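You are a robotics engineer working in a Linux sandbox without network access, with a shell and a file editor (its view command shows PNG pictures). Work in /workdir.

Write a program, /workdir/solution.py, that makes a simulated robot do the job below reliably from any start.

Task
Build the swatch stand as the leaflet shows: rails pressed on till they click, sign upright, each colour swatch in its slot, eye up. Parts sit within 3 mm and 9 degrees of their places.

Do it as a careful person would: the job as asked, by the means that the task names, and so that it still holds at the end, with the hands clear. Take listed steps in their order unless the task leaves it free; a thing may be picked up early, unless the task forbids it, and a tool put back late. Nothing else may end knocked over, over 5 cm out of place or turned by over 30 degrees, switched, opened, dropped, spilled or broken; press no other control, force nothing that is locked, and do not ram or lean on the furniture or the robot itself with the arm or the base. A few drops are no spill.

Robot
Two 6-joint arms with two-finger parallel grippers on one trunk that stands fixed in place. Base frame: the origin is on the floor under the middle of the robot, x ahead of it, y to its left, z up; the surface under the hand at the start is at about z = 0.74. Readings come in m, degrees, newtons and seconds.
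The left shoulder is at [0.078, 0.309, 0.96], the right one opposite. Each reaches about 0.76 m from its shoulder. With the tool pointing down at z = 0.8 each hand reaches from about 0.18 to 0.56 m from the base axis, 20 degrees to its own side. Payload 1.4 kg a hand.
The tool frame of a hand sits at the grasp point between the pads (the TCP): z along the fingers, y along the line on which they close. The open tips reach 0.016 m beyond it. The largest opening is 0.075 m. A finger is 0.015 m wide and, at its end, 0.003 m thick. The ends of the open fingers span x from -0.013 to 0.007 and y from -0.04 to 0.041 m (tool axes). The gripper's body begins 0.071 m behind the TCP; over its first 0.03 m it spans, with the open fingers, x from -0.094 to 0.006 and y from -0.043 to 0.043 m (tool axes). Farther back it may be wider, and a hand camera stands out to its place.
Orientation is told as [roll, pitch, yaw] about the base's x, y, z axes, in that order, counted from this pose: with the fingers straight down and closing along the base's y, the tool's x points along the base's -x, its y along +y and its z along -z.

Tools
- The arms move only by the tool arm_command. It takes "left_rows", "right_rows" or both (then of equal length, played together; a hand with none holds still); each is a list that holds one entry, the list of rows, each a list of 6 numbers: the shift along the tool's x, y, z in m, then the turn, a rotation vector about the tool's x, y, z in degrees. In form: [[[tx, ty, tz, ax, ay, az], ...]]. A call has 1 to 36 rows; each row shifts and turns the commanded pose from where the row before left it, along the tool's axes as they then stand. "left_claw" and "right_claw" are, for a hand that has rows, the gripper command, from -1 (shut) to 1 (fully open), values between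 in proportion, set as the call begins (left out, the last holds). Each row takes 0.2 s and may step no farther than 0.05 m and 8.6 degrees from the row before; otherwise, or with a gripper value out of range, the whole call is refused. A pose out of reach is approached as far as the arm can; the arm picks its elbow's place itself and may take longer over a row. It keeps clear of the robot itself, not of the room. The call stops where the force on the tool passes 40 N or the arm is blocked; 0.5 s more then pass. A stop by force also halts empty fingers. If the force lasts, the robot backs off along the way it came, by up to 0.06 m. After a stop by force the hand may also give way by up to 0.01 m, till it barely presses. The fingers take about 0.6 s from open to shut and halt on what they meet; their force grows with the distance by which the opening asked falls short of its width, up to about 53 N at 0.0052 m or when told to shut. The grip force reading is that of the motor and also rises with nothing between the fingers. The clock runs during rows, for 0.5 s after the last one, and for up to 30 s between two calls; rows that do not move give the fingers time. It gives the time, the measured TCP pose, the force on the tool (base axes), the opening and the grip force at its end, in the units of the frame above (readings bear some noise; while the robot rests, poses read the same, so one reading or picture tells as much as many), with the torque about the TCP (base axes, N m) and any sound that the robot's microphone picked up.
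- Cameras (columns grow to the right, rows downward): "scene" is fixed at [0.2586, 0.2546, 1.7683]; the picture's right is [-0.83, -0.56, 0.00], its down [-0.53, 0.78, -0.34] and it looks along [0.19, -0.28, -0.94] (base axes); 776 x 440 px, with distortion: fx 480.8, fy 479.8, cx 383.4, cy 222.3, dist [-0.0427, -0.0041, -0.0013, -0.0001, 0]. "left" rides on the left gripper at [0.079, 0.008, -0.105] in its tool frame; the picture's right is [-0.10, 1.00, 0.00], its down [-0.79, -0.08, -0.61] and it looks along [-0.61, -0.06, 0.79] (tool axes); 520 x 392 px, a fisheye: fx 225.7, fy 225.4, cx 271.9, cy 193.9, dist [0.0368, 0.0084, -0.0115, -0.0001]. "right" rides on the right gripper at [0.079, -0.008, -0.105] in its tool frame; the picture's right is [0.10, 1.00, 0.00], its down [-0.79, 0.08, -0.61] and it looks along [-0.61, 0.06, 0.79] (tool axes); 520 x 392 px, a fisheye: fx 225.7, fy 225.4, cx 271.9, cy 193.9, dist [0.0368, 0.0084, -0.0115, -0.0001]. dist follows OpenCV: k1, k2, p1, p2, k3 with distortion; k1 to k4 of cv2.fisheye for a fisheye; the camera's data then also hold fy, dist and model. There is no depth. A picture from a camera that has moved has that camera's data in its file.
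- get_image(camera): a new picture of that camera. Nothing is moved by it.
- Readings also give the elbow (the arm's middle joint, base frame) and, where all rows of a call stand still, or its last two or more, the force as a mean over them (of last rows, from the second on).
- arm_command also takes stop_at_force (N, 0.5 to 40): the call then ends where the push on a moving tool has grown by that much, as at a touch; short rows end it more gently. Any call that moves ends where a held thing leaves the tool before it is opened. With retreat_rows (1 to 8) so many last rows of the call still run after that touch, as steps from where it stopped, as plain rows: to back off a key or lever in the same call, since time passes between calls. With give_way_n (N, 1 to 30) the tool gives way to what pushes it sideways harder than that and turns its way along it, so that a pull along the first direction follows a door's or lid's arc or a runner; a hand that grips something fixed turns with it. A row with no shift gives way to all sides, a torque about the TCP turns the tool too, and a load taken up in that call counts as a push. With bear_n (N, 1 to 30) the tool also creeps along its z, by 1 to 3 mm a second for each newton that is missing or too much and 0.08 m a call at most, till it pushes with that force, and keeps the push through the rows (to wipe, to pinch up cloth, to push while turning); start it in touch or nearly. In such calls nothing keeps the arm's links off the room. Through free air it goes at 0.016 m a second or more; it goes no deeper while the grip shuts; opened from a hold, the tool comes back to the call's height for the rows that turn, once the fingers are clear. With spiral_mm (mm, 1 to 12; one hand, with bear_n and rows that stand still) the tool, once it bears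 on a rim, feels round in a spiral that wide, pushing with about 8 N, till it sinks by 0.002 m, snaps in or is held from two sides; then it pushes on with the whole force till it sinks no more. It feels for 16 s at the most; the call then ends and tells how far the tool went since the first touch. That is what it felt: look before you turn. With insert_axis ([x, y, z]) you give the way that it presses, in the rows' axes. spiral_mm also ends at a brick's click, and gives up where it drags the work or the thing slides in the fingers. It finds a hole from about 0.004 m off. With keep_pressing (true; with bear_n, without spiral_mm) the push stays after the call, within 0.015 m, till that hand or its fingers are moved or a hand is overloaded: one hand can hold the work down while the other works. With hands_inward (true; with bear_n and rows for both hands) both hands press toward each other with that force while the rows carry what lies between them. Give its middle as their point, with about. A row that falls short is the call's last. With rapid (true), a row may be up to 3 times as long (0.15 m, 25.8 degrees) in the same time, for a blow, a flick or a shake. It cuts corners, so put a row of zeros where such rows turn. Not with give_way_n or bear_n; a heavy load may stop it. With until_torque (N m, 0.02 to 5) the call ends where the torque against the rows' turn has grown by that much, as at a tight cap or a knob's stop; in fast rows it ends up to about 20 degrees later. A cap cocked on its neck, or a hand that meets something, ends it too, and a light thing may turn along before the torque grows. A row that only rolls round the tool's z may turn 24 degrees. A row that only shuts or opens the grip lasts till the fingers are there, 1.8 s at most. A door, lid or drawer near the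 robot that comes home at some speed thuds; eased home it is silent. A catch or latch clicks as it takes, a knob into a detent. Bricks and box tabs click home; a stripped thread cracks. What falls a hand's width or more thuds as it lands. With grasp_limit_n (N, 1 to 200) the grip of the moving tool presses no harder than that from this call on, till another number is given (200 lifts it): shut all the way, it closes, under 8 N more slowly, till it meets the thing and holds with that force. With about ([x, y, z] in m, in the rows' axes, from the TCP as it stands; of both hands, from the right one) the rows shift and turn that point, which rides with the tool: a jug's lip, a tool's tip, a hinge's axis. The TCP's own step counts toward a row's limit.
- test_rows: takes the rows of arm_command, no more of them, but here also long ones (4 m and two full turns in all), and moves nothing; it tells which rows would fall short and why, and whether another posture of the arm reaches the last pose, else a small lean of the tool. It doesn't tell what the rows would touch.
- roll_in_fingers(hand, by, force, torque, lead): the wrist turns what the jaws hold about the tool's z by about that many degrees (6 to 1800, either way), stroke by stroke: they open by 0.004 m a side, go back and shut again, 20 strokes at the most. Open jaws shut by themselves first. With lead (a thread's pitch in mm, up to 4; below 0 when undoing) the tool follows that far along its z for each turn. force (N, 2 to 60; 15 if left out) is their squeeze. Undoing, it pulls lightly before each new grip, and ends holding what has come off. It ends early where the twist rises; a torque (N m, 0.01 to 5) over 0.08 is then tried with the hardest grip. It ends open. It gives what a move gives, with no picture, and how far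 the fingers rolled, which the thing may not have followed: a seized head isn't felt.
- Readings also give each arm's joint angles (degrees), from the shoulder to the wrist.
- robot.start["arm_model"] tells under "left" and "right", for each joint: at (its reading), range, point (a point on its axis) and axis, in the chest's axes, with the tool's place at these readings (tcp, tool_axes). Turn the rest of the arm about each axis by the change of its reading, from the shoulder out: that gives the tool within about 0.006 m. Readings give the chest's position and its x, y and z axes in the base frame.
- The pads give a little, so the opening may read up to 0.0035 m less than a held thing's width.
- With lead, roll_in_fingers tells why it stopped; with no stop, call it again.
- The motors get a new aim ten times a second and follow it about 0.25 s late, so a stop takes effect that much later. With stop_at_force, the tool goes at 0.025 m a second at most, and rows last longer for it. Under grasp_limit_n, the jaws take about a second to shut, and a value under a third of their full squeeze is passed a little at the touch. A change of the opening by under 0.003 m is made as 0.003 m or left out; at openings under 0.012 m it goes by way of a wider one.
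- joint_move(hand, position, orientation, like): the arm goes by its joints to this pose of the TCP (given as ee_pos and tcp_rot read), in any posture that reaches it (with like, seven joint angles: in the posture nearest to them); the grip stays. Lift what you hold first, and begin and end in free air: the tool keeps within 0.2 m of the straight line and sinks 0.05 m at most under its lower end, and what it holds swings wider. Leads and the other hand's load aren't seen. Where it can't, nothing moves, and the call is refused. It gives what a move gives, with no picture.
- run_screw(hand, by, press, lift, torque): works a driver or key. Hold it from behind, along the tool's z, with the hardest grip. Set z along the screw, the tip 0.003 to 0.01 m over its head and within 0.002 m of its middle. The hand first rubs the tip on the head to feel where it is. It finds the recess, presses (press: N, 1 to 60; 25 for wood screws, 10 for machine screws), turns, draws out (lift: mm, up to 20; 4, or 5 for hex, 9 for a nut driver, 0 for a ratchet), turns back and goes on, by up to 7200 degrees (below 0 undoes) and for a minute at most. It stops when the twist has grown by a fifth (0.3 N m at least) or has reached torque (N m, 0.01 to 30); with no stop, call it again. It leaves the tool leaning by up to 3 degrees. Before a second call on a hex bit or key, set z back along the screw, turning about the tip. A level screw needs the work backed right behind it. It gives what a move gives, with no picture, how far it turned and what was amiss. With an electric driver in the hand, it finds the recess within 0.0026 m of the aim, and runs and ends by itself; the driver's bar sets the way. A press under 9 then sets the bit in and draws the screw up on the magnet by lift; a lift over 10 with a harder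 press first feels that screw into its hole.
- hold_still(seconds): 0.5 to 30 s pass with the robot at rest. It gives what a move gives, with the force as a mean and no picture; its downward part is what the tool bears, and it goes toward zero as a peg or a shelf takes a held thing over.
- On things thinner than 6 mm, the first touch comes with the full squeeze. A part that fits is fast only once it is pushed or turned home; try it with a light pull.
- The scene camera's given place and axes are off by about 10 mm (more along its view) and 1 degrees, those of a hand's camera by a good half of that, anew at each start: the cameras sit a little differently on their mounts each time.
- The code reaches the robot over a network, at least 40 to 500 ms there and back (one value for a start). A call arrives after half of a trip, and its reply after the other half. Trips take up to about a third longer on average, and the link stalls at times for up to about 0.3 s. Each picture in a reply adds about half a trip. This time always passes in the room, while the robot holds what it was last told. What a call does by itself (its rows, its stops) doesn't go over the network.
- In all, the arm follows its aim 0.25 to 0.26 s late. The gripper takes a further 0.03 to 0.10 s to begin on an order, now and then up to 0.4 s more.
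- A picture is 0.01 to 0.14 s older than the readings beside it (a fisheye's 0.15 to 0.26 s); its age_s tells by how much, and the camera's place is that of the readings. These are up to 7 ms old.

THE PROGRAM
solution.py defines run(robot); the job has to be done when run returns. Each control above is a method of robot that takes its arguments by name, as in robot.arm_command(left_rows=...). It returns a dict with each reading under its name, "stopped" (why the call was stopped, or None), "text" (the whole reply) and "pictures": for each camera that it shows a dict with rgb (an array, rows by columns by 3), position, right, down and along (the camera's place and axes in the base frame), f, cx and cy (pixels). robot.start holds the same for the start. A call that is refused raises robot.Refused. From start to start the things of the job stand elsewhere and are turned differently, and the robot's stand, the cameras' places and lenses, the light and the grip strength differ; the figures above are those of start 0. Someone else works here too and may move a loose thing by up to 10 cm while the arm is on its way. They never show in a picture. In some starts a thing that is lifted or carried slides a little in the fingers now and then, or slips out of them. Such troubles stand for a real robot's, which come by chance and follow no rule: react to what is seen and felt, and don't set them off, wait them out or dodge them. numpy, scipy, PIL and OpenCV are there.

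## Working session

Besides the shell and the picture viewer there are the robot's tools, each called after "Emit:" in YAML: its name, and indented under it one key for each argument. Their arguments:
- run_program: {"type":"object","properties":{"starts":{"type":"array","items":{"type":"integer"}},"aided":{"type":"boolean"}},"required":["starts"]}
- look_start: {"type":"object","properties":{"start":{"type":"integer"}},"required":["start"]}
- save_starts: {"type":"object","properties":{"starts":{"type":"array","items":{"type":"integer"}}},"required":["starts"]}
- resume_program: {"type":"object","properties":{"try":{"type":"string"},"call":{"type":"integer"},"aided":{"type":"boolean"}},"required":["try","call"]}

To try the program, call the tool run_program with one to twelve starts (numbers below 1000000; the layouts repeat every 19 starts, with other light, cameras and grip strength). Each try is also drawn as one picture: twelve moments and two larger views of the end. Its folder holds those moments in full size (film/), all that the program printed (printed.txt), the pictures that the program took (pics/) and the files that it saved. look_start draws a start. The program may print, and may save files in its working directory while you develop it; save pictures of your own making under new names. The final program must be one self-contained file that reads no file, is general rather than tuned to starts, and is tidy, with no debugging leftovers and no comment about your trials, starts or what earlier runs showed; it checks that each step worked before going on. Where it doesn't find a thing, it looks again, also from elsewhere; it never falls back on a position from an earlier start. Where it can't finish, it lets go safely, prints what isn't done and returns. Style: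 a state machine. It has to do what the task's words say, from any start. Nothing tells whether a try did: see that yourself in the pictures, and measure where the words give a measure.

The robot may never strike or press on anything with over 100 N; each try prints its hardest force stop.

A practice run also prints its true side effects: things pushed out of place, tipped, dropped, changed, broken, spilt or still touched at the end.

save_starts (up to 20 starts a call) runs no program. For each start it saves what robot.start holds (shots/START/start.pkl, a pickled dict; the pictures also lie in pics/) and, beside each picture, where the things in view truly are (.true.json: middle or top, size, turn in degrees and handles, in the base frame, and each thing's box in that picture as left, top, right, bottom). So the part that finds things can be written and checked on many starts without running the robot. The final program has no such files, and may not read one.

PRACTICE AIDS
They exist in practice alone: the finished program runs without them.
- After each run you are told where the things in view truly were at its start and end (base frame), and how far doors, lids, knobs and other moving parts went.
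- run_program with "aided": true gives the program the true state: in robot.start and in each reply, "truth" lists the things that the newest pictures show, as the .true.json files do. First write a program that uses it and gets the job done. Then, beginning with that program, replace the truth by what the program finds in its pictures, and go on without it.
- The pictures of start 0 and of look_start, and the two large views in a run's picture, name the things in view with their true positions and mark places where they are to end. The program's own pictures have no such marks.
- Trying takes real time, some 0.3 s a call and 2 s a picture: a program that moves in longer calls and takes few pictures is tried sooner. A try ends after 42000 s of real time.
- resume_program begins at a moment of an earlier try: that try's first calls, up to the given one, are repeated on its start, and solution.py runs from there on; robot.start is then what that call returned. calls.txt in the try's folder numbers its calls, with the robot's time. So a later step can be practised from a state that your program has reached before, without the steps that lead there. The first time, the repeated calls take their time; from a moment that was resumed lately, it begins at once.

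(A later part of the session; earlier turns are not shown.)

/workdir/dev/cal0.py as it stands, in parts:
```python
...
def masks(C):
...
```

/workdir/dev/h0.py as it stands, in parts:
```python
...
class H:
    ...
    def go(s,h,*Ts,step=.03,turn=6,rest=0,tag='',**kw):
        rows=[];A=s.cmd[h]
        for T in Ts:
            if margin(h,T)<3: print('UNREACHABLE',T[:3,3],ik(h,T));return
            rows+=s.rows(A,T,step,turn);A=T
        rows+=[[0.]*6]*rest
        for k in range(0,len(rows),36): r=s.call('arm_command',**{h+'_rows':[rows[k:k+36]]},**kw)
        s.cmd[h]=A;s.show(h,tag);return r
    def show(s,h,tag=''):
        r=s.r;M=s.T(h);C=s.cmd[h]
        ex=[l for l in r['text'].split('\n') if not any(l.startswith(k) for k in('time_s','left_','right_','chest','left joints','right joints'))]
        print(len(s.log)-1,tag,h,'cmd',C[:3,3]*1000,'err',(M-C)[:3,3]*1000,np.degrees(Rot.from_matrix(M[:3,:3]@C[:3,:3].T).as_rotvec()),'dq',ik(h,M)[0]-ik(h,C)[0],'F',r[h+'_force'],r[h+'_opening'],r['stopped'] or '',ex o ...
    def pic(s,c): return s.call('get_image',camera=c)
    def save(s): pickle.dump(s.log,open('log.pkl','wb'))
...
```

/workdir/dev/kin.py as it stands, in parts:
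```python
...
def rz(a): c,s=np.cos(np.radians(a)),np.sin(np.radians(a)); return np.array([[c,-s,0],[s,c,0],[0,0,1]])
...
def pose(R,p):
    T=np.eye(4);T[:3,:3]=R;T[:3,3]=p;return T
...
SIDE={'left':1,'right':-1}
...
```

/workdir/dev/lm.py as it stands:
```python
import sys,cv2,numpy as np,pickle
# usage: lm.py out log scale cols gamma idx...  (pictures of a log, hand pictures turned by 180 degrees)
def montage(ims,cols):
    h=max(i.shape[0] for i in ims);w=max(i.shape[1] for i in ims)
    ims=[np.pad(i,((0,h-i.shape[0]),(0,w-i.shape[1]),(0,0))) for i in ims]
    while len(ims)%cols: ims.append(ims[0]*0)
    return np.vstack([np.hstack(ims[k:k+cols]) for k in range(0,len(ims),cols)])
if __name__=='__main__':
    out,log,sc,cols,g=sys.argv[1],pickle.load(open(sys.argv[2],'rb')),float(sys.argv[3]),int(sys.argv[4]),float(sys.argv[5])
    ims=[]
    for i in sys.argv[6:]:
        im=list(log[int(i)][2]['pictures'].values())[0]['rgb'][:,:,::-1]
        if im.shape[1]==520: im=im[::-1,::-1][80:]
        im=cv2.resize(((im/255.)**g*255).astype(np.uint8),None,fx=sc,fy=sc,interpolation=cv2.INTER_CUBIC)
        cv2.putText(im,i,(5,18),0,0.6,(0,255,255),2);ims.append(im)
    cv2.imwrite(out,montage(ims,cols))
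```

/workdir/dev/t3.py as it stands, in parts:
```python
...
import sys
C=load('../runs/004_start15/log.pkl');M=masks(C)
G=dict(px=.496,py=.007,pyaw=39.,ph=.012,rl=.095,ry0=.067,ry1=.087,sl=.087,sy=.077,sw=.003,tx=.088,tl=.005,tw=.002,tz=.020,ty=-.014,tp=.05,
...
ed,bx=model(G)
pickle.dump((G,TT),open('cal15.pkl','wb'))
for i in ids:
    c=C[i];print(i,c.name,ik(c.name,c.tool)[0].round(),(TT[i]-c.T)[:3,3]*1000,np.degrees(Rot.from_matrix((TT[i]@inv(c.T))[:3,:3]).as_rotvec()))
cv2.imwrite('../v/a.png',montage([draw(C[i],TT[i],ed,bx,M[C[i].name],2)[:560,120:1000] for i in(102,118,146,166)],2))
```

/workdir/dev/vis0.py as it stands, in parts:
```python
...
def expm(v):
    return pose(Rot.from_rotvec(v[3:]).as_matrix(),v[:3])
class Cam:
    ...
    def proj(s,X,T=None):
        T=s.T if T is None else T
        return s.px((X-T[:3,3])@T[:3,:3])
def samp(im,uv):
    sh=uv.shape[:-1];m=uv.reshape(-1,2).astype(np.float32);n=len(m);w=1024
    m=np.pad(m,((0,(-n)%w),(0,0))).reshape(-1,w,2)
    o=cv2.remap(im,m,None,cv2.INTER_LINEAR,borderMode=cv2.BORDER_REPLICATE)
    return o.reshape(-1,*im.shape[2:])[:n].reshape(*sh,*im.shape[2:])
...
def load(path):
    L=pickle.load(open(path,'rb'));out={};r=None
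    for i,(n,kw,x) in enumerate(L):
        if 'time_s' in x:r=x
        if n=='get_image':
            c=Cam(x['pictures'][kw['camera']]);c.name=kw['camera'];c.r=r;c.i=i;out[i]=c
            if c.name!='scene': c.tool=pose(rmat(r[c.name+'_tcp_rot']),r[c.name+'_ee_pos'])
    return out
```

View /workdir/v/a.png

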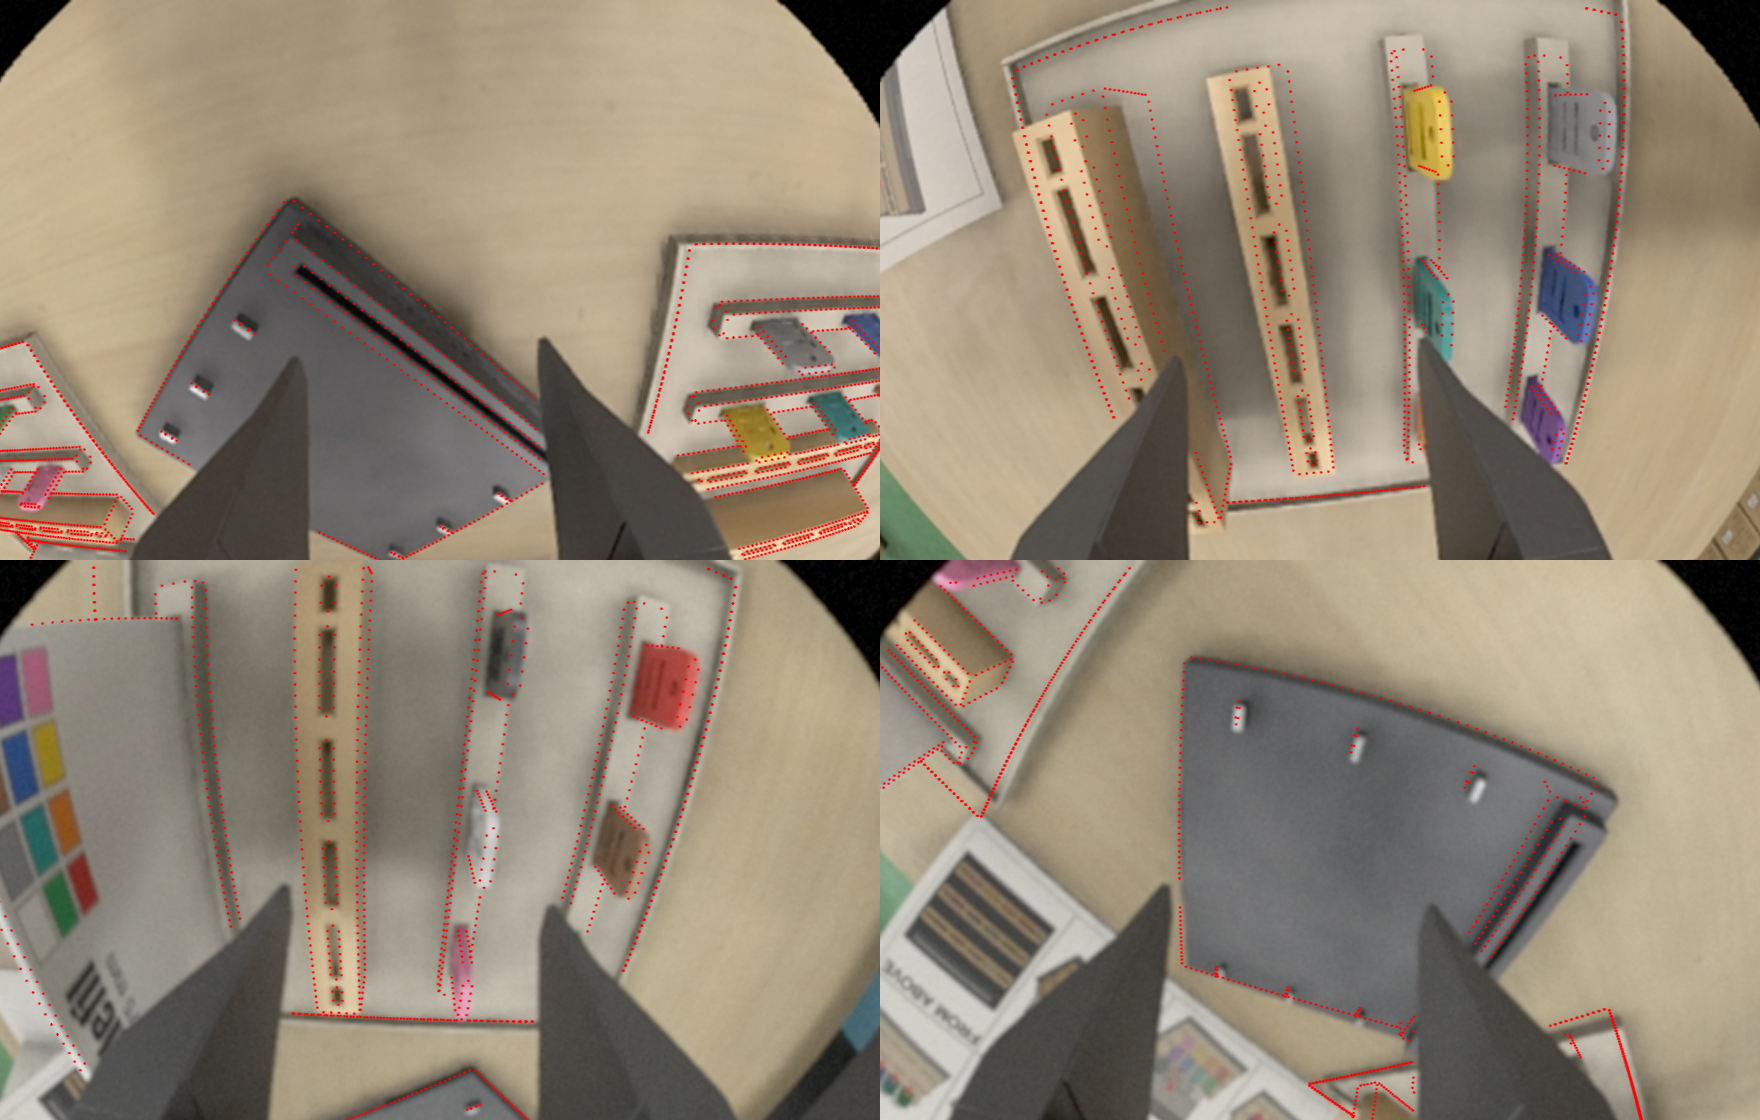

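```bash
cd /workdir/dev && cat > vis1.py <<'E'
from vis0 import *
from lm import montage
OPP=np.array([[1/3,1/3,1/3],[1.5,-1.5,0],[.9,.9,-1.8]],np.float32)
COL=dict(table=(170,150,112),tray=(178,172,156),wood=(222,180,125),plinth=(82,82,86),steel=(170,170,170),sign=(215,215,212),
 white=(225,225,225),grey=(135,138,142),brown=(140,90,58),black=(52,52,52),green=(50,155,75),teal=(40,155,150),blue=(50,90,195),purple=(115,55,165),
 red=(205,45,45),orange=(235,115,40),yellow=(230,195,45),pink=(230,110,165))
class Body:
    def __init__(s,name,T=None):
        s.name=name;s.T=np.eye(4) if T is None else T;s.lo=np.zeros((0,3));s.hi=np.zeros((0,3));s.col=np.zeros((0,3));s.holes=[];s.segs=[]
    def box(s,lo,hi,col,edges='tvb'):
        s.lo=np.vstack([s.lo,lo]);s.hi=np.vstack([s.hi,hi]);s.col=np.vstack([s.col,COL[col]])
        c=[(lo[0],lo[1]),(hi[0],lo[1]),(hi[0],hi[1]),(lo[0],hi[1])]
        for a,b in zip(c,c[1:]+c[:1]):
            if 't' in edges: s.segs.append(((*a,hi[2]),(*b,hi[2])))
            if 'b' in edges: s.segs.append(((*a,lo[2]),(*b,lo[2])))
            if 'v' in edges: s.segs.append(((*a,lo[2]),(*a,hi[2])))
        return s
    def hole(s,x,y,hx,hy,z,edges=True):
        s.holes.append((x,y,z,hx,hy));c=[(x-hx,y-hy,z),(x+hx,y-hy,z),(x+hx,y+hy,z),(x-hx,y+hy,z)]
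        if edges: s.segs+=list(zip(c,c[1:]+c[:1]))
    def done(s,counts=None,step=.002,cut=.0015):
        P=[];D=[];W=[];s.counts=[]
        for k,(a,b) in enumerate(np.array(s.segs,float).reshape(-1,2,3)):
            L=np.linalg.norm(b-a);n=counts[k] if counts else max(1,int(round((L-2*cut)/step)));s.counts.append(n)
            P.append(a+(cut+(np.arange(n)+.5)/n*(L-2*cut))[:,None]*(b-a)/L);D+=[(b-a)/L*step]*n
        s.P=np.vstack(P) if P else np.zeros((0,3));s.D=np.array(D).reshape(-1,3);return s
def cast(bodies,eye,D):
    """distance and flat-shaded colour along unit rays"""
    t=np.where(D[:,2]<-1e-3,(.74-eye[2])/np.minimum(D[:,2],-1e-3),9.);col=np.tile(np.array(COL['table'],float),(len(D),1));who=np.full(len(D),-1)
    for k,b in enumerate(bodies):
        R=b.T[:3,:3];o=(eye-b.T[:3,3])@R;d=D@R;d[np.abs(d)<1e-9]=1e-9;r=1/d
        A=(b.lo.min(0)-o)*r;B=(b.hi.max(0)-o)*r
        t1=np.maximum(A,B).min(1);ix=np.nonzero((np.minimum(A,B).max(1)<np.minimum(t1,t))&(t1>0))[0]
        if not len(ix): continue
        A=(b.lo-o)*r[ix,None];B=(b.hi-o)*r[ix,None];N=np.minimum(A,B);t0=N.max(2);t0[(t0>np.maximum(A,B).min(2))|(t0<0)]=99
        j=t0.argmin(1);a=np.arange(len(ix));tt=t0[a,j];hit=tt<t[ix];ax=N[a,j].argmax(1)[hit];ix=ix[hit];j=j[hit];tt=tt[hit]
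        up=-np.sign(d[ix,ax])*R[2,ax];c=b.col[j]*(.66+.34*up)[:,None]
        if b.holes:
            h=np.array(b.holes);X=o+d[ix]*tt[:,None];E=np.abs(X[:,None]-h[:,:3])
            c[((E[...,0]<h[:,3])&(E[...,1]<h[:,4])&(E[...,2]<1e-6)).any(1)]*=.35
        t[ix]=tt;col[ix]=c;who[ix]=k
    return t,col,who
class View(Cam):
    def __init__(s,p,mask=None):
        Cam.__init__(s,p);s.mask=mask;s.bl={}
        s.F=s.im@OPP.T*(150/np.percentile(s.im[:170,130:410].mean(2),70))
    def blur(s,sig):
        if sig not in s.bl: s.bl[sig]=cv2.GaussianBlur(s.F,(0,0),sig) if sig>0 else s.F
        return s.bl[sig]
    def rays(s,uv):
        m=(uv-s.c)/s.f;r=np.linalg.norm(m,axis=-1)+1e-12;t=r.copy();k=s.k
        for _ in range(4): t2=t*t;t=r/(1+t2*(k[0]+t2*(k[1]+t2*(k[2]+t2*k[3]))))
        return np.concatenate([m*(np.sin(t)/r)[...,None],np.cos(t)[...,None]],-1)
    def free(s,uv):
        H,W=s.mask.shape;q=np.clip(uv,0,[W-1,H-1]).round().astype(int)
        return ~s.mask[q[...,1],q[...,0]]
class Marks:
    """visible edge samples of some bodies with the colour step expected across each"""
    def __init__(s,v,T,use,world,gap=2.5,clean=1.6,far=.6):
        X=np.vstack([b.P@b.T[:3,:3].T+b.T[:3,3] for b in use]);D=np.vstack([b.D@b.T[:3,:3].T for b in use])
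        own=np.concatenate([np.full(len(b.P),k) for k,b in enumerate(use)]);idx=np.arange(len(X));eye=T[:3,3]
        uv=v.proj(X,T);t=v.proj(X+D,T)-uv;L=np.linalg.norm(t,axis=1)+1e-9;dist=np.linalg.norm(X-eye,axis=1)
        c=np.floor(np.cumsum(np.minimum(L/gap,1))+1e-6);ok=np.r_[True,c[1:]>c[:-1]]&v.free(uv)&(dist<far)&(L>.25)
        X,uv,t,own,dist,idx=X[ok],uv[ok],t[ok]/L[ok,None],own[ok],dist[ok],idx[ok]
        ok=cast(world,eye,(X-eye)/dist[:,None])[0]>dist-.0012
        X,uv,t,own,idx=X[ok],uv[ok],t[ok],own[ok],idx[ok];n=np.stack([t[:,1],-t[:,0]],1)
        off=np.array([-clean,-.25,.25,clean]);R=v.rays(uv[:,None]+off[:,None]*n[:,None]).reshape(-1,3)@T[:3,:3].T
        col=cast(world,eye,R)[1].reshape(-1,4,3)@OPP.T
        step=col[:,2]-col[:,1];m=np.linalg.norm(step,axis=1)
        ok=(m>14)&(np.linalg.norm(col[:,0]-col[:,1],axis=1)+np.linalg.norm(col[:,3]-col[:,2],axis=1)<.45*m)
        s.X,s.uv,s.t,s.n,s.own,s.idx,s.m=X[ok],uv[ok],t[ok],n[ok],own[ok],idx[ok],m[ok];s.u=(step[ok]/m[ok,None]).astype(np.float32)
    def agree(s,v,uv,sig,ix=slice(None)):
        F=v.blur(sig);h=1+.8*sig;n=s.n[ix]*h
        d=samp(F,uv+n)-samp(F,uv-n);a=(d*s.u[ix]).sum(-1);nd=np.sqrt((d*d).sum(-1))
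        return np.clip(a/(.3*s.m[ix]+8),-.3,1)*(a/(nd+1e-3))**2
    def find(s,v,uv,rad):
        q=np.arange(-rad-1.5,rad+1.51,.5)
        G=uv[:,None,None]+q[:,None,None]*s.n[:,None,None]+np.array([-1.,0,1])[:,None]*s.t[:,None,None]
        pr=samp(v.F,G).mean(2);d=pr[:,4:]-pr[:,:-4];q=q[2:-2];a=np.einsum('nkc,nc->nk',d,s.u);nd=np.linalg.norm(d,axis=2)
        good=np.clip(a/(.3*s.m[:,None]+8),0,1.3)*(a/(nd+1e-3))**2
        sc=good[:,1:-1]*(a[:,1:-1]>=a[:,:-2])*(a[:,1:-1]>a[:,2:])*np.exp(-.5*(q[1:-1]/rad)**2)
        k=sc.argmax(1)+1;i=np.arange(len(k));l,c,r=a[i,k-1],a[i,k],a[i,k+1]
        return q[k]+np.clip(.25*(l-r)/np.minimum(l-2*c+r,-1e-6),-.5,.5),np.minimum(good[i,k],1)*(sc.max(1)>0)
def camjac(v,T,X):
    uv=v.proj(X,T);return np.stack([(v.proj(X,T@expm(e*1e-5))-uv)/1e-5 for e in np.eye(6)],-1)
RNG=np.random.default_rng(0)
def solve(mk,v,uv,J,z,rads):
    Jn=np.einsum('nc,ncd->nd',mk.n,J)
    for rad in rads:
        d,w=mk.find(v,uv+J@z,rad);tg=Jn@z+d;sg=max(rad/4,.3)
        for it in range(3):
            r=tg-Jn@z;W=w/(1+(r/(sg*(2 if it==0 else 1)))**2)/(4*sg*sg)
            z=np.linalg.solve(Jn.T@(Jn*W[:,None])+np.eye(len(z)),Jn.T@(W*tg))
    return z
def fitcam(v,T,use,world,sp=.008,sr=.03,wide=True):
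    S=np.r_[[sp]*3,[sr]*3]
    if wide:
        mk=Marks(v,T,use,world,gap=5);J=camjac(v,T,mk.X)*S
        ix=RNG.permutation(len(mk.X))[:250];Z=RNG.normal(size=(2500,6))*1.1
        sc=mk.agree(v,mk.uv[ix]+np.einsum('ncd,md->mnc',J[ix],Z),2,ix).mean(1)
        best=[]
        for k in np.argsort(-sc)[:10]:
            z=solve(mk,v,mk.uv,J,Z[k],(6,4,3,2));best.append((mk.agree(v,mk.uv+J@z,0).mean(),z))
        T=T@expm(max(best,key=lambda b:b[0])[1]*S)
    for rads in((4,3,2),(2,1.5,1.5)):
        mk=Marks(v,T,use,world);J=camjac(v,T,mk.X)*S;z=solve(mk,v,mk.uv,J,np.zeros(6),rads);T=T@expm(z*S)
    uv=v.proj(mk.X,T);d,w=mk.find(v,uv,1.5)
    return T,mk.agree(v,uv,0).mean(),np.median(np.abs(d[w>.3])),len(d)
def loadv(path):
    from cal0 import masks
    L=pickle.load(open(path,'rb'));C=load(path);M=masks(C);out={}
    for i,c in C.items():
        if c.name=='scene': continue
        m=M[c.name].copy();m[:3]=m[-3:]=True;m[:,:3]=m[:,-3:]=True
        v=View(L[i][2]['pictures'][c.name],m);v.name,v.r,v.tool=c.name,c.r,c.tool;out[i]=v
    return out
def draw(v,T,use,world,sc=2):
    mk=Marks(v,T,use,world);a=mk.agree(v,mk.uv,0)
    im=cv2.resize(v.rgb[:,:,::-1],None,fx=sc,fy=sc,interpolation=cv2.INTER_CUBIC)
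    for p,q in zip(mk.uv,a): cv2.circle(im,tuple(((p+.5)*sc*16-8).astype(int)),12,(0,255,0) if q>.4 else (0,0,255),-1,cv2.LINE_AA,4)
    return im
E
cat > t4.py <<'E'
from vis1 import *
import time
C=loadv('../runs/004_start15/log.pkl')
G=dict(px=.496,py=.007,pyaw=39.,ph=.012,rl=.095,ry0=.068,ry1=.0865,sl=.0867,sy=.077,sw=.0028,tx=.0875,tl=.005,tw=.002,tz=.021,ty=-.014,tp=.05,
 x0=.39,x1=.665,yh=.13,rim=.010,rw=.003,stl=.102,stw=.007,sth=.016,gl=.1,gw=.008,gh=.017,pit=.04,sll=.016,slw=.0028,hx=.0875,hl=.006,hw=.0026,rlen=.099,rwid=.011,swl=.015,swt=.002,swh=.054,h1=.016,h2=.032,h3=.048,pl=.105,pw=.092,rh=.027)
def model(g):
    p=Body('plinth',pose(rz(g['pyaw']),[g['px'],g['py'],.74]))
    p.box([-g['pl'],-g['pw'],0],[g['pl'],g['pw'],g['ph']],'plinth','tb').box([-g['rl'],g['ry0'],g['ph']],[g['rl'],g['ry1'],g['rh']],'plinth','tv');p.hole(0,g['sy'],g['sl'],g['sw'],g['rh'])
    for sx in(-1,1):
        for k in(-1,0,1):
            x=sx*g['tx'];y=g['ty']+k*g['tp'];p.box([x-g['tl'],y-g['tw'],g['ph']],[x+g['tl'],y+g['tw'],g['tz']],'steel','t')
    out=[p]
    for y,rails,cols in((.305,[(.555,g['h1']),(.615,g['h3'])],'grey blue purple yellow teal orange'),(-.305,[(.555,g['h2'])],'red brown green black white pink')):
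        t=Body('tray',pose(np.eye(3),[0,y,.74]));w=g['rw'];x0,x1,yh,rim=g['x0'],g['x1'],g['yh'],g['rim'];out.append(t)
        t.box([x0,-yh,0],[x1,yh,.004],'tray','b')
        for lo,hi in(([x0,-yh],[x0+w,yh]),([x1-w,-yh],[x1,yh]),([x0,-yh],[x1,-yh+w]),([x0,yh-w],[x1,yh])): t.box([*lo,.004],[*hi,rim],'tray','tb')
        cols=cols.split()
        for x in(.435,.495):
            t.box([x-g['stw'],-g['stl'],.004],[x+g['stw'],g['stl'],g['sth']],'tray')
            for k in(-1,0,1):
                t.hole(x,k*.07,.003,.016,g['sth'],False)
                t.box([x-g['swt'],k*.07-g['swl'],.004],[x+g['swt'],k*.07+g['swl'],g['swh']],cols.pop(0),'')
                for sx in(-1,1):
                    t.segs.append(((x+sx*g['swt'],k*.07-.01,g['swh']),(x+sx*g['swt'],k*.07+.01,g['swh'])))
                    for sy in(-1,1): t.segs.append(((x+sx*g['swt'],k*.07+sy*g['swl'],.018),(x+sx*g['swt'],k*.07+sy*g['swl'],.049)))
        for x,h in rails:
            r=Body('rail',pose(rz(90),[x,y,.744]));out.append(r)
            r.box([-g['rlen'],-g['rwid'],0],[g['rlen'],g['rwid'],h],'wood')
            for k in(-1.5,-.5,.5,1.5): r.hole(k*g['pit'],0,g['sll'],g['slw'],h)
            for k in(-1,1): r.hole(k*g['hx'],0,g['hl'],g['hw'],h)
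        if y<0:
            t.box([.62-g['gw'],-g['gl'],.004],[.62+g['gw'],g['gl'],g['gh']],'tray').box([.618,-.085,.004],[.622,.085,.132],'sign','tv')
    return out
def build(g,like=None): return [b.done(like[k].counts if like else None) for k,b in enumerate(model(g))]
def wp(W): return np.vstack([b.P@b.T[:3,:3].T+b.T[:3,3] for b in W])
if __name__=='__main__':
  ids=[i for i in C if i>=86 and i not in(108,138,140,158)]
  W=build(G);TT={};t0=time.time()
  for i in ids:
    c=C[i];TT[i],q,e,n=fitcam(c,c.T,W,W);print(i,round(q,2),round(e,2),n,end='; ')
  print(time.time()-t0)
  keys=list(G)
  for rad in(4,3,3,2,2,1.5,1.5,1.5):
    W=build(G);P=wp(W);dP=[]
    for k in keys:
        g=dict(G);g[k]+=1e-5;dP.append((wp(build(g,W))-P)/1e-5)
    nk=len(keys);H=np.zeros((nk+6*len(ids),)*2);b=np.zeros(len(H));res=[]
    for j,i in enumerate(ids):
        c=C[i];T=TT[i];mk=Marks(c,T,W,W,far=.33);d,w=mk.find(c,mk.uv,rad);res+=list(np.abs(d[w>.3]));w=w/(1+(d/(rad/4))**2)
        J=np.hstack([np.array([((c.proj(mk.X+q[mk.idx]*1e-5,T)-mk.uv)*mk.n).sum(1)/1e-5 for q in dP]).T,np.einsum('nc,ncd->nd',mk.n,camjac(c,T,mk.X))])
        ix=np.r_[np.arange(nk),nk+6*j+np.arange(6)]
        H[np.ix_(ix,ix)]+=J.T@(J*w[:,None]);b[ix]+=J.T@(w*d)
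    x=np.linalg.solve(H+np.diag([1e-2 if k=='pyaw' else 1e4 for k in keys]+[10]*(6*len(ids))),b)
    for k,v in zip(keys,x): G[k]+=v
    for j,i in enumerate(ids): TT[i]=TT[i]@expm(x[nk+6*j:nk+6*j+6])
    print(rad,np.median(res))
  print({k:round(float(v*1000),2) for k,v in G.items()})
  W=build(G)
  for i in C:
    c=C[i];TT[i],q,e,n=fitcam(c,c.T,W,W);print(i,round(q,2),round(e,2),n,end='; ')
  pickle.dump((G,TT),open('cal15.pkl','wb'))
  cv2.imwrite('../v/a.png',montage([draw(C[i],TT[i],W,W)[:560,120:1000] for i in(102,118,146,166)],2))
E
export OMP_NUM_THREADS=1 OPENBLAS_NUM_THREADS=1; time python3 t4.py
```

```text
86 0.62 0.23 1446; 88 0.7 0.21 1944; 90 0.59 0.23 841; 92 0.73 0.29 789; 94 0.65 0.44 879; 96 0.6 0.34 1132; 98 0.74 0.36 1508; 100 0.8 0.32 878; 102 0.63 0.27 1628; 104 0.66 0.26 1166; 106 0.67 0.24 1526; 110 0.67 0.33 1483; 112 0.61 0.32 1821; 114 0.57 0.23 1609; 116 0.59 0.18 1219; 118 0.57 0.21 1547; 120 0.56 0.22 1332; 122 0.6 0.18 1575; 124 0.64 0.21 1322; 126 0.67 0.17 1116; 128 0.64 0.31 1738; 130 0.74 0.25 1537; 132 0.67 0.24 1800; 134 0.58 0.19 1479; 136 0.58 0.21 1577; 142 0.61 0.31 1458; 144 0.6 0.26 1593; 146 0.69 0.32 1572; 148 0.66 0.29 1328; 150 0.65 0.31 1283; 152 0.63 0.34 1228; 154 0.7 0.27 1388; 156 0.7 0.37 1187; 160 0.7 0.39 1551; 162 0.77 0.41 1743; 164 0.81 0.21 572; 166 0.62 0.26 962; 168 0.71 0.51 960; 170 0.63 0.29 631; 10.031002044677734
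4 0.30765300989151
3 0.2490612119436264
3 0.24923889338970184
2 0.23784834146499634
2 0.21994881331920624
1.5 0.19830285012722015
1.5 0.18539470434188843
1.5 0.17854081094264984
{'px': 496.3, 'py': 6.99, 'pyaw': 38657.16, 'ph': 11.42, 'rl': 95.12, 'ry0': 69.18, 'ry1': 87.17, 'sl': 85.96, 'sy': 78.47, 'sw': 2.48, 'tx': 86.98, 'tl': 5.28, 'tw': 2.12, 'tz': 20.65, 'ty': -13.8, 'tp': 48.06, 'x0': 392.52, 'x1': 662.41, 'yh': 134.94, 'rim': 11.4, 'rw': 3.12, 'stl': 105.08, 'stw': 7.15, 'sth': 15.56, 'gl': 100.02, 'gw': 7.77, 'gh': 17.13, 'pit': 40.0, 'sll': 15.61, 'slw': 2.68, 'hx': 86.86, 'hl': 5.93, 'hw': 2.49, 'rlen': 98.96, 'rwid': 11.11, 'swl': 14.67, 'swt': 2.11, 'swh': 53.47, 'h1': 15.29, 'h2': 31.43, 'h3': 47.39, 'pl': 104.4, 'pw': 91.54, 'rh': 26.25}
4 0.75 0.15 1505; 6 0.75 0.16 1498; 24 0.74 0.16 1489; 26 0.74 0.16 1490; 28 0.74 0.16 1487; 30 0.74 0.16 1488; 32 0.74 0.16 1495; 34 0.74 0.15 1498; 36 0.74 0.15 1494; 38 0.74 0.15 1501; 40 0.74 0.15 1500; 42 0.75 0.16 1500; 44 0.74 0.15 1500; 46 0.75 0.15 1495; 48 0.74 0.15 1493; 50 0.75 0.14 1492; 52 0.75 0.15 1489; 54 0.75 0.15 1487; 72 0.74 0.16 1505; 74 0.76 0.15 1467; 76 0.76 0.16 1490; 78 0.74 0.16 1485; 80 0.75 0.15 1496; 82 0.74 0.15 1482; 84 0.76 0.15 1492; 86 0.76 0.15 1483; 88 0.81 0.16 2011; 90 0.77 0.23 709; 92 0.81 0.14 786; 94 0.79 0.19 900; 96 0.75 0.18 1130; 98 0.83 0.18 1629; 100 0.78 0.19 1023; 102 0.8 0.15 1629; 104 0.76 0.19 1198; 106 0.77 0.14 1521; 108 0.77 0.12 1331; 110 0.82 0.15 1513; 112 0.79 0.14 1790; 114 0.78 0.18 1604; 116 0.78 0.2 1213; 118 0.64 0.14 1592; 120 0.62 0.15 1349; 122 0.63 0.14 1589; 124 0.76 0.15 1390; 126 0.75 0.17 1337; 128 0.81 0.17 1829; 130 0.81 0.17 1514; 132 0.79 0.16 1722; 134 0.62 0.16 1558; 136 0.62 0.16 1574; 138 0.77 0.2 716; 140 0.8 0.24 1291; 142 0.76 0.19 1465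; 144 0.8 0.22 1606; 146 0.78 0.25 1522; 148 0.79 0.21 1366; 150 0.76 0.27 1539; 152 0.75 0.19 1266; 154 0.78 0.18 1405; 156 0.79 0.16 1196; 158 0.77 0.21 1077; 160 0.75 0.24 1557; 162 0.8 0.27 1796; 164 0.83 0.19 604; 166 0.74 0.22 972; 168 0.83 0.27 938; 170 0.76 0.16 660; 
real	0m41.046s
user	0m40.729s
sys	0m0.908s
```

View /workdir/v/a.png

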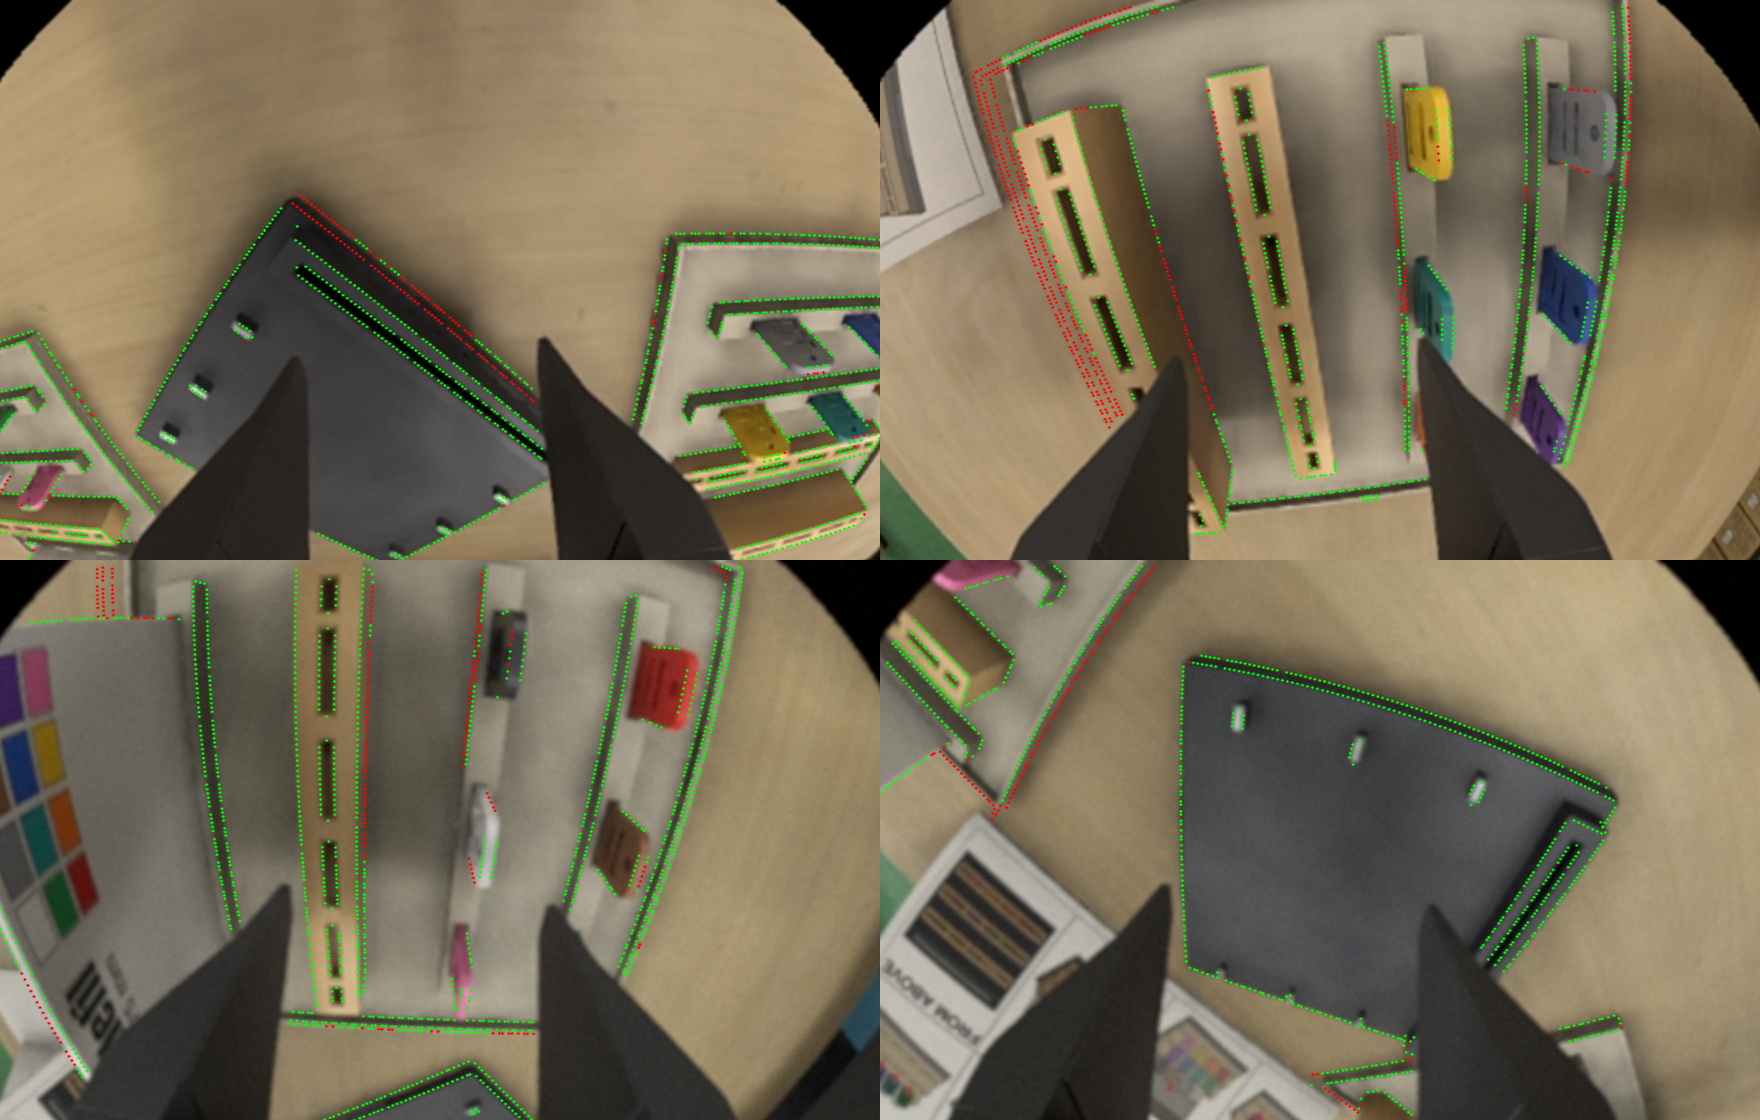

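```bash
cd /workdir/dev && export OMP_NUM_THREADS=1 OPENBLAS_NUM_THREADS=1; sed -i 's/x0=.39,x1=.665,yh=.13,rim=.010/x0=.3925,x1=.6475,yh=.135,rim=.012/; s/ty=-.014,tp=.05/ty=-.014,tp=.048/; s/pyaw=39./pyaw=38.66/; s/stl=.102/stl=.105/' t4.py && python3 t4.py | grep "^{" ; cat > t5.py <<'E'
from vis1 import *
from scipy.optimize import least_squares
C=loadv('../runs/004_start15/log.pkl');G,TT=pickle.load(open('cal15.pkl','rb'))
def logm(T): return np.r_[T[:3,3],Rot.from_matrix(T[:3,:3]).as_rotvec()]
def axes(h,c):
    z=np.array([0,0,1.]);A=rz(c[0]);p0=np.array([.06,.3*SIDE[h],.96]);p1=p0+A@[.02,0,0];p2=p1+A@ry(c[1])@z*UP;p3=p2+A@ry(c[1]+c[2]-FOFF)@z*FORE;p4=p3+A@ry(c[1]+c[2]+c[3])@z*LINK
    B=A@ry(c[1]+c[2]+c[3]-180)
    return np.array([p0,p1,p2,p3,p4,p4]),np.array([z,A[:,1],A[:,1],A[:,1],B[:,0],B@rx(c[4])@z])
for h in SIDE:
    ids=[i for i in C if C[i].name==h]
    Mn=np.mean([inv(C[i].tool)@C[i].T for i in ids],0);U,_,V=np.linalg.svd(Mn[:3,:3]);Mn[:3,:3]=U@V
    def pred(x,i):
        c=ik(h,C[i].tool)[0];p,a=axes(h,c);com=C[i].tool[:3,3]-C[i].tool[:3,2]*.13
        tq=np.einsum('ij,ij->i',a,np.cross(com-p,[0,0,-1]))
        return expm(x[18:24])@fk(h,c+np.degrees(x[:6]+x[12:18]*tq))@Mn@expm(x[6:12])
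    def res(x):
        out=[]
        for i in ids:
            P=pred(x,i);tip=inv(Mn)@[0,0,.03,1]
            out.append(np.r_[(TT[i]@tip-P@tip)[:3]*1000,np.degrees(Rot.from_matrix(TT[i][:3,:3]@P[:3,:3].T).as_rotvec())])
        return np.array(out)
    w=np.array([.3 if i<86 else 1 for i in ids])[:,None]
    pr=np.r_[[.03]*6,[.005]*3,[.01]*3,[.05]*6,[.005]*3,[.002,.002,.01]]
    r=least_squares(lambda x:np.r_[(res(x)*[1,1,1,4,4,4]*w).ravel(),x/pr],np.zeros(24),x_scale=pr,loss='soft_l1')
    x=r.x;print(h,'off',np.degrees(x[:6]),'mount',x[6:9]*1000,np.degrees(x[9:12]),'sag',np.degrees(x[12:18]),'base',x[18:21]*1000,np.degrees(x[21:]))
    for i,e in zip(ids,res(x)): print(i,ik(h,C[i].tool)[0].round(),e,(inv(C[i].tool@Mn)@C[i].T)[:3,3]*1000)
E
python3 t5.py
```

```text
{'px': 496.41, 'py': 6.83, 'pyaw': 38656.13, 'ph': 11.44, 'rl': 95.29, 'ry0': 69.37, 'ry1': 87.29, 'sl': 86.04, 'sy': 78.58, 'sw': 2.48, 'tx': 87.16, 'tl': 5.37, 'tw': 2.15, 'tz': 20.49, 'ty': -13.77, 'tp': 48.09, 'x0': 392.55, 'x1': 647.71, 'yh': 134.98, 'rim': 11.39, 'rw': 3.09, 'stl': 105.1, 'stw': 7.15, 'sth': 15.54, 'gl': 99.95, 'gw': 7.84, 'gh': 17.14, 'pit': 40.0, 'sll': 15.61, 'slw': 2.68, 'hx': 86.88, 'hl': 5.91, 'hw': 2.48, 'rlen': 98.96, 'rwid': 11.11, 'swl': 14.68, 'swt': 2.11, 'swh': 53.44, 'h1': 15.3, 'h2': 31.37, 'h3': 47.41, 'pl': 104.49, 'pw': 91.41, 'rh': 26.07}
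left off [ 0.64  0.02  0.37  0.98 -1.99 -2.91] mount [ 2.33 -2.38  0.27] [0.18 0.07 0.19] sag [0.   0.22 2.26 3.7  3.31 0.6 ] base [13.54  2.5  -2.52] [ 0.08 -0.39 -0.24]
4 [-35.  43.  79.  50.   5.   5.] [-0.56  1.02 -0.13  0.02  0.02  0.31] [-0.28  0.22 -0.16]
6 [-35.  43.  79.  50.   5.   5.] [-0.01  0.64 -0.19  0.03  0.    0.16] [-0.28  0.22 -0.16]
24 [-35.  44.  79.  50.   5.   5.] [-0.08  0.62 -0.55  0.05  0.02  0.02] [ 0.03  0.08 -0.24]
26 [-35.  44.  79.  50.   5.   5.] [-0.63 -0.9  -0.44  0.04 -0.02 -0.09] [-0.21  0.54  0.19]
28 [-35.  44.  79.  50.   5.   5.] [-0.66 -1.01 -0.69  0.04 -0.03 -0.14] [-0.09  0.41  0.36]
30 [-35.  44.  79.  50.   5.   5.] [-0.73 -1.04 -0.48  0.05 -0.03 -0.14] [0.01 0.51 0.18]
32 [-35.  44.  79.  50.   5.   5.] [-0.85 -0.88 -0.75  0.08 -0.   -0.13] [-0.09  0.41  0.36]
34 [-35.  43.  79.  50.   5.   5.] [-0.94 -0.96 -0.58  0.07 -0.02 -0.13] [-0.07  0.37 -0.11]
36 [-35.  43.  79.  50.   5.   5.] [-0.83 -0.75 -0.56  0.07 -0.03 -0.13] [-0.07  0.37 -0.11]
38 [-35.  43.  79.  50.   5.   5.] [-0.31 -0.27 -0.66  0.07 -0.04 -0.02] [-1.    0.34  0.16]
40 [-35.  43.  79.  50.   5.   5.] [ 0.38  0.38 -0.42  0.01 -0.14  0.07] [0.23 0.18 0.26]
42 [-35.  43.  79.  50.   5.   5.] [ 0.34  0.53 -0.6   0.05 -0.04  0.09] [1.13 0.35 0.28]
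44 [-35.  43.  79.  50.   5.   5.] [ 0.5   0.49 -0.48  0.01 -0.08  0.11] [-0.06  0.35  0.32]
46 [-35.  43.  79.  50.   5.   5.] [ 0.41  0.71 -0.33 -0.01 -0.08  0.12] [-0.12  0.2  -0.01]
48 [-35.  43.  79.  50.   5.   5.] [ 0.87  1.37 -0.12  0.01 -0.01  0.12] [-0.18  0.65  0.06]
50 [-35.  44.  78.  50.   5.   5.] [ 0.71  1.13 -0.55  0.02 -0.11  0.11] [-0.69  0.37  0.06]
52 [-35.  43.  78.  50.   5.   5.] [ 0.58  1.05 -0.74  0.08  0.01  0.09] [0.18 0.33 0.63]
54 [-35.  43.  78.  50.   5.   5.] [ 0.47  0.56 -0.58  0.04 -0.07  0.09] [0.01 0.34 0.56]
72 [-35.  44.  78.  50.   5.   5.] [ 0.2   0.87 -0.57  0.1   0.16  0.11] [-0.09  0.42  0.17]
74 [-36.  43.  78.  50.   6.   5.] [-0.04 -0.94 -0.7  -0.07 -0.22 -0.09] [0.22 0.43 0.15]
76 [-35.  43.  78.  50.   6.   5.] [-0.12  1.26 -1.22 -0.   -0.08  0.06] [0.05 0.14 0.3 ]
78 [-35.  44.  78.  50.   6.   5.] [-0.59 -0.67 -0.78  0.16  0.07 -0.07] [-0.11  0.36  0.58]
80 [-35.  43.  78.  50.   6.   5.] [-0.04 -0.13  0.33  0.05 -0.14 -0.04] [0.01 0.04 0.  ]
82 [-35.  44.  80.  49.   6.   5.] [-0.08 -0.5  -1.2   0.12 -0.03 -0.06] [-0.44  0.27  0.24]
84 [-36.  43.  78.  50.   6.   5.] [ 0.34  0.55  0.51  0.04 -0.18  0.06] [0.2  0.13 0.21]
86 [-35.  43.  78.  50.   6.   5.] [ 0.27  0.14  0.47  0.06 -0.13  0.06] [-0.12 -0.26  0.15]
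88 [-31.  45.  63.  63.   5.  30.] [-1.04 -0.64  0.51  0.04 -0.22 -0.27] [-0.56  0.29 -0.2 ]
90 [-38.  45.  73.  55.   6. -52.] [-0.45  1.44 -0.41  0.05 -0.03  0.45] [0.73 0.16 0.22]
92 [-32.  34.  91.  36. -11. -54.] [-1.06 -0.92  0.21  0.49 -0.08  0.03] [1.11 0.11 0.52]
94 [-41.  46.  70.  52.   9. -80.] [-0.11  0.08  0.79 -0.1   0.01  0.2 ] [ 1.79 -0.7  -0.85]
96 [-39.  47.  70.  43.  15. -10.] [-0.65  0.55 -0.69  0.28  0.26 -0.53] [ 0.86 -0.22  0.33]
98 [-34.  44.  73.  51.   8.  52.] [ 0.69  1.02 -0.84  0.3   0.13 -0.22] [ 0.05 -0.06  0.57]
100 [-22.  39.  83.  54.   2.  82.] [ 0.37  0.22 -0.44  0.13 -0.24 -0.29] [-0.4  -0.97 -0.47]
102 [-34.  44.  80.  52.   3.  34.] [ 0.38  0.07 -0.35  0.1  -0.07  0.04] [-0.57 -0.19 -0.02]
104 [-46.  25. 111.  14.  27.   9.] [ 0.96  0.15 -1.24 -0.23  0.43  0.14] [ 0.16 -0.3   0.85]
106 [-29.  52.  58.  56.   8.  -1.] [ 0.84 -1.24  0.63 -0.13 -0.58 -0.09] [0.09 0.33 0.08]
108 [-33.  31.  73.  76.   0.   3.] [ 1.21  1.   -0.51  0.1  -0.29  0.11] [-0.11  0.28  0.02]
110 [ 0. 38. 67. 75. -0.  0.] [-0.08 -0.33  0.57 -0.08 -0.37 -0.18] [-0.7  -0.23 -0.25]
112 [-0. 53. 54. 73.  0.  0.] [-1.35 -0.04  0.35 -0.27  0.   -0.04] [-0.39  0.29 -0.1 ]
114 [-0. 53. 59. 48.  0.  0.] [-3.41 -0.47 -0.64 -0.14  0.71 -0.03] [-0.34 -0.21  0.01]
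116 [-0. 53. 62. 35.  0.  0.] [ 0.    1.27  0.82 -0.16  0.    0.09] [0.1  0.24 0.09]
118 [ 5. 58. 53. 69.  0. 85.] [-1.21 -0.83 -1.62  0.01  0.07 -0.2 ] [-0.4  -1.44 -0.88]
120 [-1. 57. 54. 69.  0. 91.] [-0.24  2.73  0.21 -0.03 -0.25  0.05] [-0.18 -0.64 -0.91]
122 [ 5. 55. 61. 50. -1. 85.] [ 0.21 -0.34  0.52 -0.01 -0.02  0.04] [-1.06 -1.07 -1.27]
124 [ 6. 44. 78. 58. -0. 84.] [ 1.24 -0.42 -0.59 -0.19 -0.27  0.05] [-0.32 -1.35 -1.11]
126 [ 6. 32. 98. 50. -0. 84.] [ 0.04 -0.2   0.36 -0.17  0.05 -0.05] [-0.1  -0.9  -0.55]
128 [ 0. 40. 85. 55. -0.  0.] [-0.39  0.16 -0.01 -0.11  0.09  0.25] [-0.83 -0.1  -0.08]
130 [ -7.  32.  99.  50.   0. -83.] [-0.08  0.24 -0.19 -0.15  0.11  0.55] [ 0.53 -0.33  0.23]
132 [ -6.  43.  79.  58.  -0. -84.] [ 1.95 -1.82  0.92 -0.09 -0.67 -0.02] [ 0.93  0.03 -0.07]
134 [  1.  56.  55.  68.  -0. -91.] [ 0.76 -2.29  0.53  0.01 -0.45  0.01] [ 0.9   0.01 -0.01]
136 [  0.  54.  62.  49.   0. -91.] [-1.56  0.8  -0.15 -0.1   0.44  0.04] [ 0.95 -0.96 -0.23]
138 [ 19.   7. 104.  69.   0. -20.] [ 1.44 -0.17  3.09  0.23  0.16 -0.26] [-0.39  0.17 -0.38]
right off [-0.22  0.29  0.11  0.78 -0.67 -1.07] mount [1.95 4.02 8.49] [0.45 0.15 0.18] sag [-0.   -0.14  1.07  2.08  0.01 -0.37] base [10.56 -2.75 -5.49] [-0.15 -0.45  0.27]
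140 [-0. 30. 81. 70.  0.  0.] [-0.29 -0.33  0.4   0.12 -0.18 -0.01] [-0.52 -0.19  0.29]
142 [-0. 53. 55. 72.  0.  0.] [ 0.42 -0.74  0.    0.04 -0.15 -0.19] [-0.47  0.55  0.28]
144 [ 0. 29. 97. 29.  0.  0.] [ 0.45 -0.1  -0.24  0.06  0.27 -0.16] [-0.62 -0.58 -0.12]
146 [ 5. 48. 69. 63.  0. 85.] [-0.24  0.72  0.45  0.16  0.09 -0.5 ] [ 0.41 -1.32 -0.44]
148 [ 6. 32. 98. 50.  0. 84.] [ 0.2   1.08 -0.37  0.07  0.03  0.11] [ 0.19 -0.77 -0.41]
150 [ 0. 40. 85. 55. -0.  0.] [ 0.45  1.51  0.23 -0.04 -0.13  0.19] [-0.42  0.42 -0.17]
152 [ -6.  32.  99.  50.  -0. -83.] [-0.52  0.79 -0.49  0.1  -0.03  0.23] [0.32 0.99 0.79]
154 [ -6.  48.  69.  63.   0. -84.] [ 0.74 -0.45  0.42  0.05 -0.45 -0.  ] [0.6  0.78 0.53]
156 [ -6.  47.  53.  80.  -0. -84.] [ 0.33  0.17  0.41  0.07 -0.3   0.01] [0.68 1.28 0.39]
158 [ -5.  46.  59.  50.   2. -85.] [ 0.32 -0.65  0.35  0.04  0.25 -0.1 ] [0.38 0.47 0.29]
160 [ 13.  36.  70.  69.  -1. -13.] [-0.48 -0.68  0.47  0.06 -0.11 -0.15] [-0.43  0.09 -0.12]
162 [ 31.  46.  67.  58.  -5. -30.] [-0.16 -1.48  0.11 -0.27  0.1  -0.05] [-0.28  0.42  0.15]
164 [40. 48. 68. 57. -6. 50.] [ 0.01 -0.52 -0.73 -0.28 -0.1  -0.23] [ 0.25 -1.03 -0.69]
166 [ 39.  44.  75.  46. -12.   8.] [-1.51  0.32 -0.48 -0.22 -0.05  0.52] [-0.33 -0.68 -0.63]
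168 [ 31.  44.  74.  54.  -5. -70.] [-0.43  0.5  -0.28 -0.56 -0.03  0.21] [-0.73  0.59  0.27]
170 [39. 44. 82. 46. -6. 71.] [ 0.38  0.03 -0.56 -0.39 -0.09 -0.02] [ 0.97 -1.02 -0.41]
```

```bash
cd /workdir && sed -i 's/^        print(len(s.log)-1,tag/        say(len(s.log)-1,tag/; s/print(.UNREACH/say("UNREACH/; s/UNREACHABLE'"'"'/UNREACHABLE"/' dev/h0.py && cat >> dev/h0.py <<'E'
def say(*a):
    with open('say.txt','a') as f: print(*a,file=f)
E
cat > solution.py <<'E'
import sys;sys.path.insert(0,'/workdir/dev')
from h0 import *
def run(robot):
    s=H(robot);t=time.time()
    try: body(s)
    finally: s.save();print(round(t%10000),round(time.time()%10000))
def body(s):
    for h,g in SIDE.items():
        s.go(h,P(.33,.4*g,1.0,10*g));s.pic(h)
    for h,g in SIDE.items():
        s.go(h,P(.42,.3*g,.98,0,-10));s.pic(h)
        s.go(h,P(.5,.3*g,.94,0,-15));s.pic(h)
        s.go(h,P(.42,.12*g,.96,-20*g,-10));s.pic(h)
        s.go(h,P(.33,.4*g,.96,10*g))
        s.go(h,P(.30,.25*g,.84,-90*g,0,-25*g*-1))
        for c in(1,.6,.2,-.2,-.6,-1):
            s.go(h,s.cmd[h],rest=4,**{h+'_claw':c});s.pic(h)
        s.go(h,P(.30,.3*g,.86,-90*g),**{h+'_claw':1})
        s.go(h,P(.33,.4*g,.96,10*g))
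E
```

```text
(no output)
```

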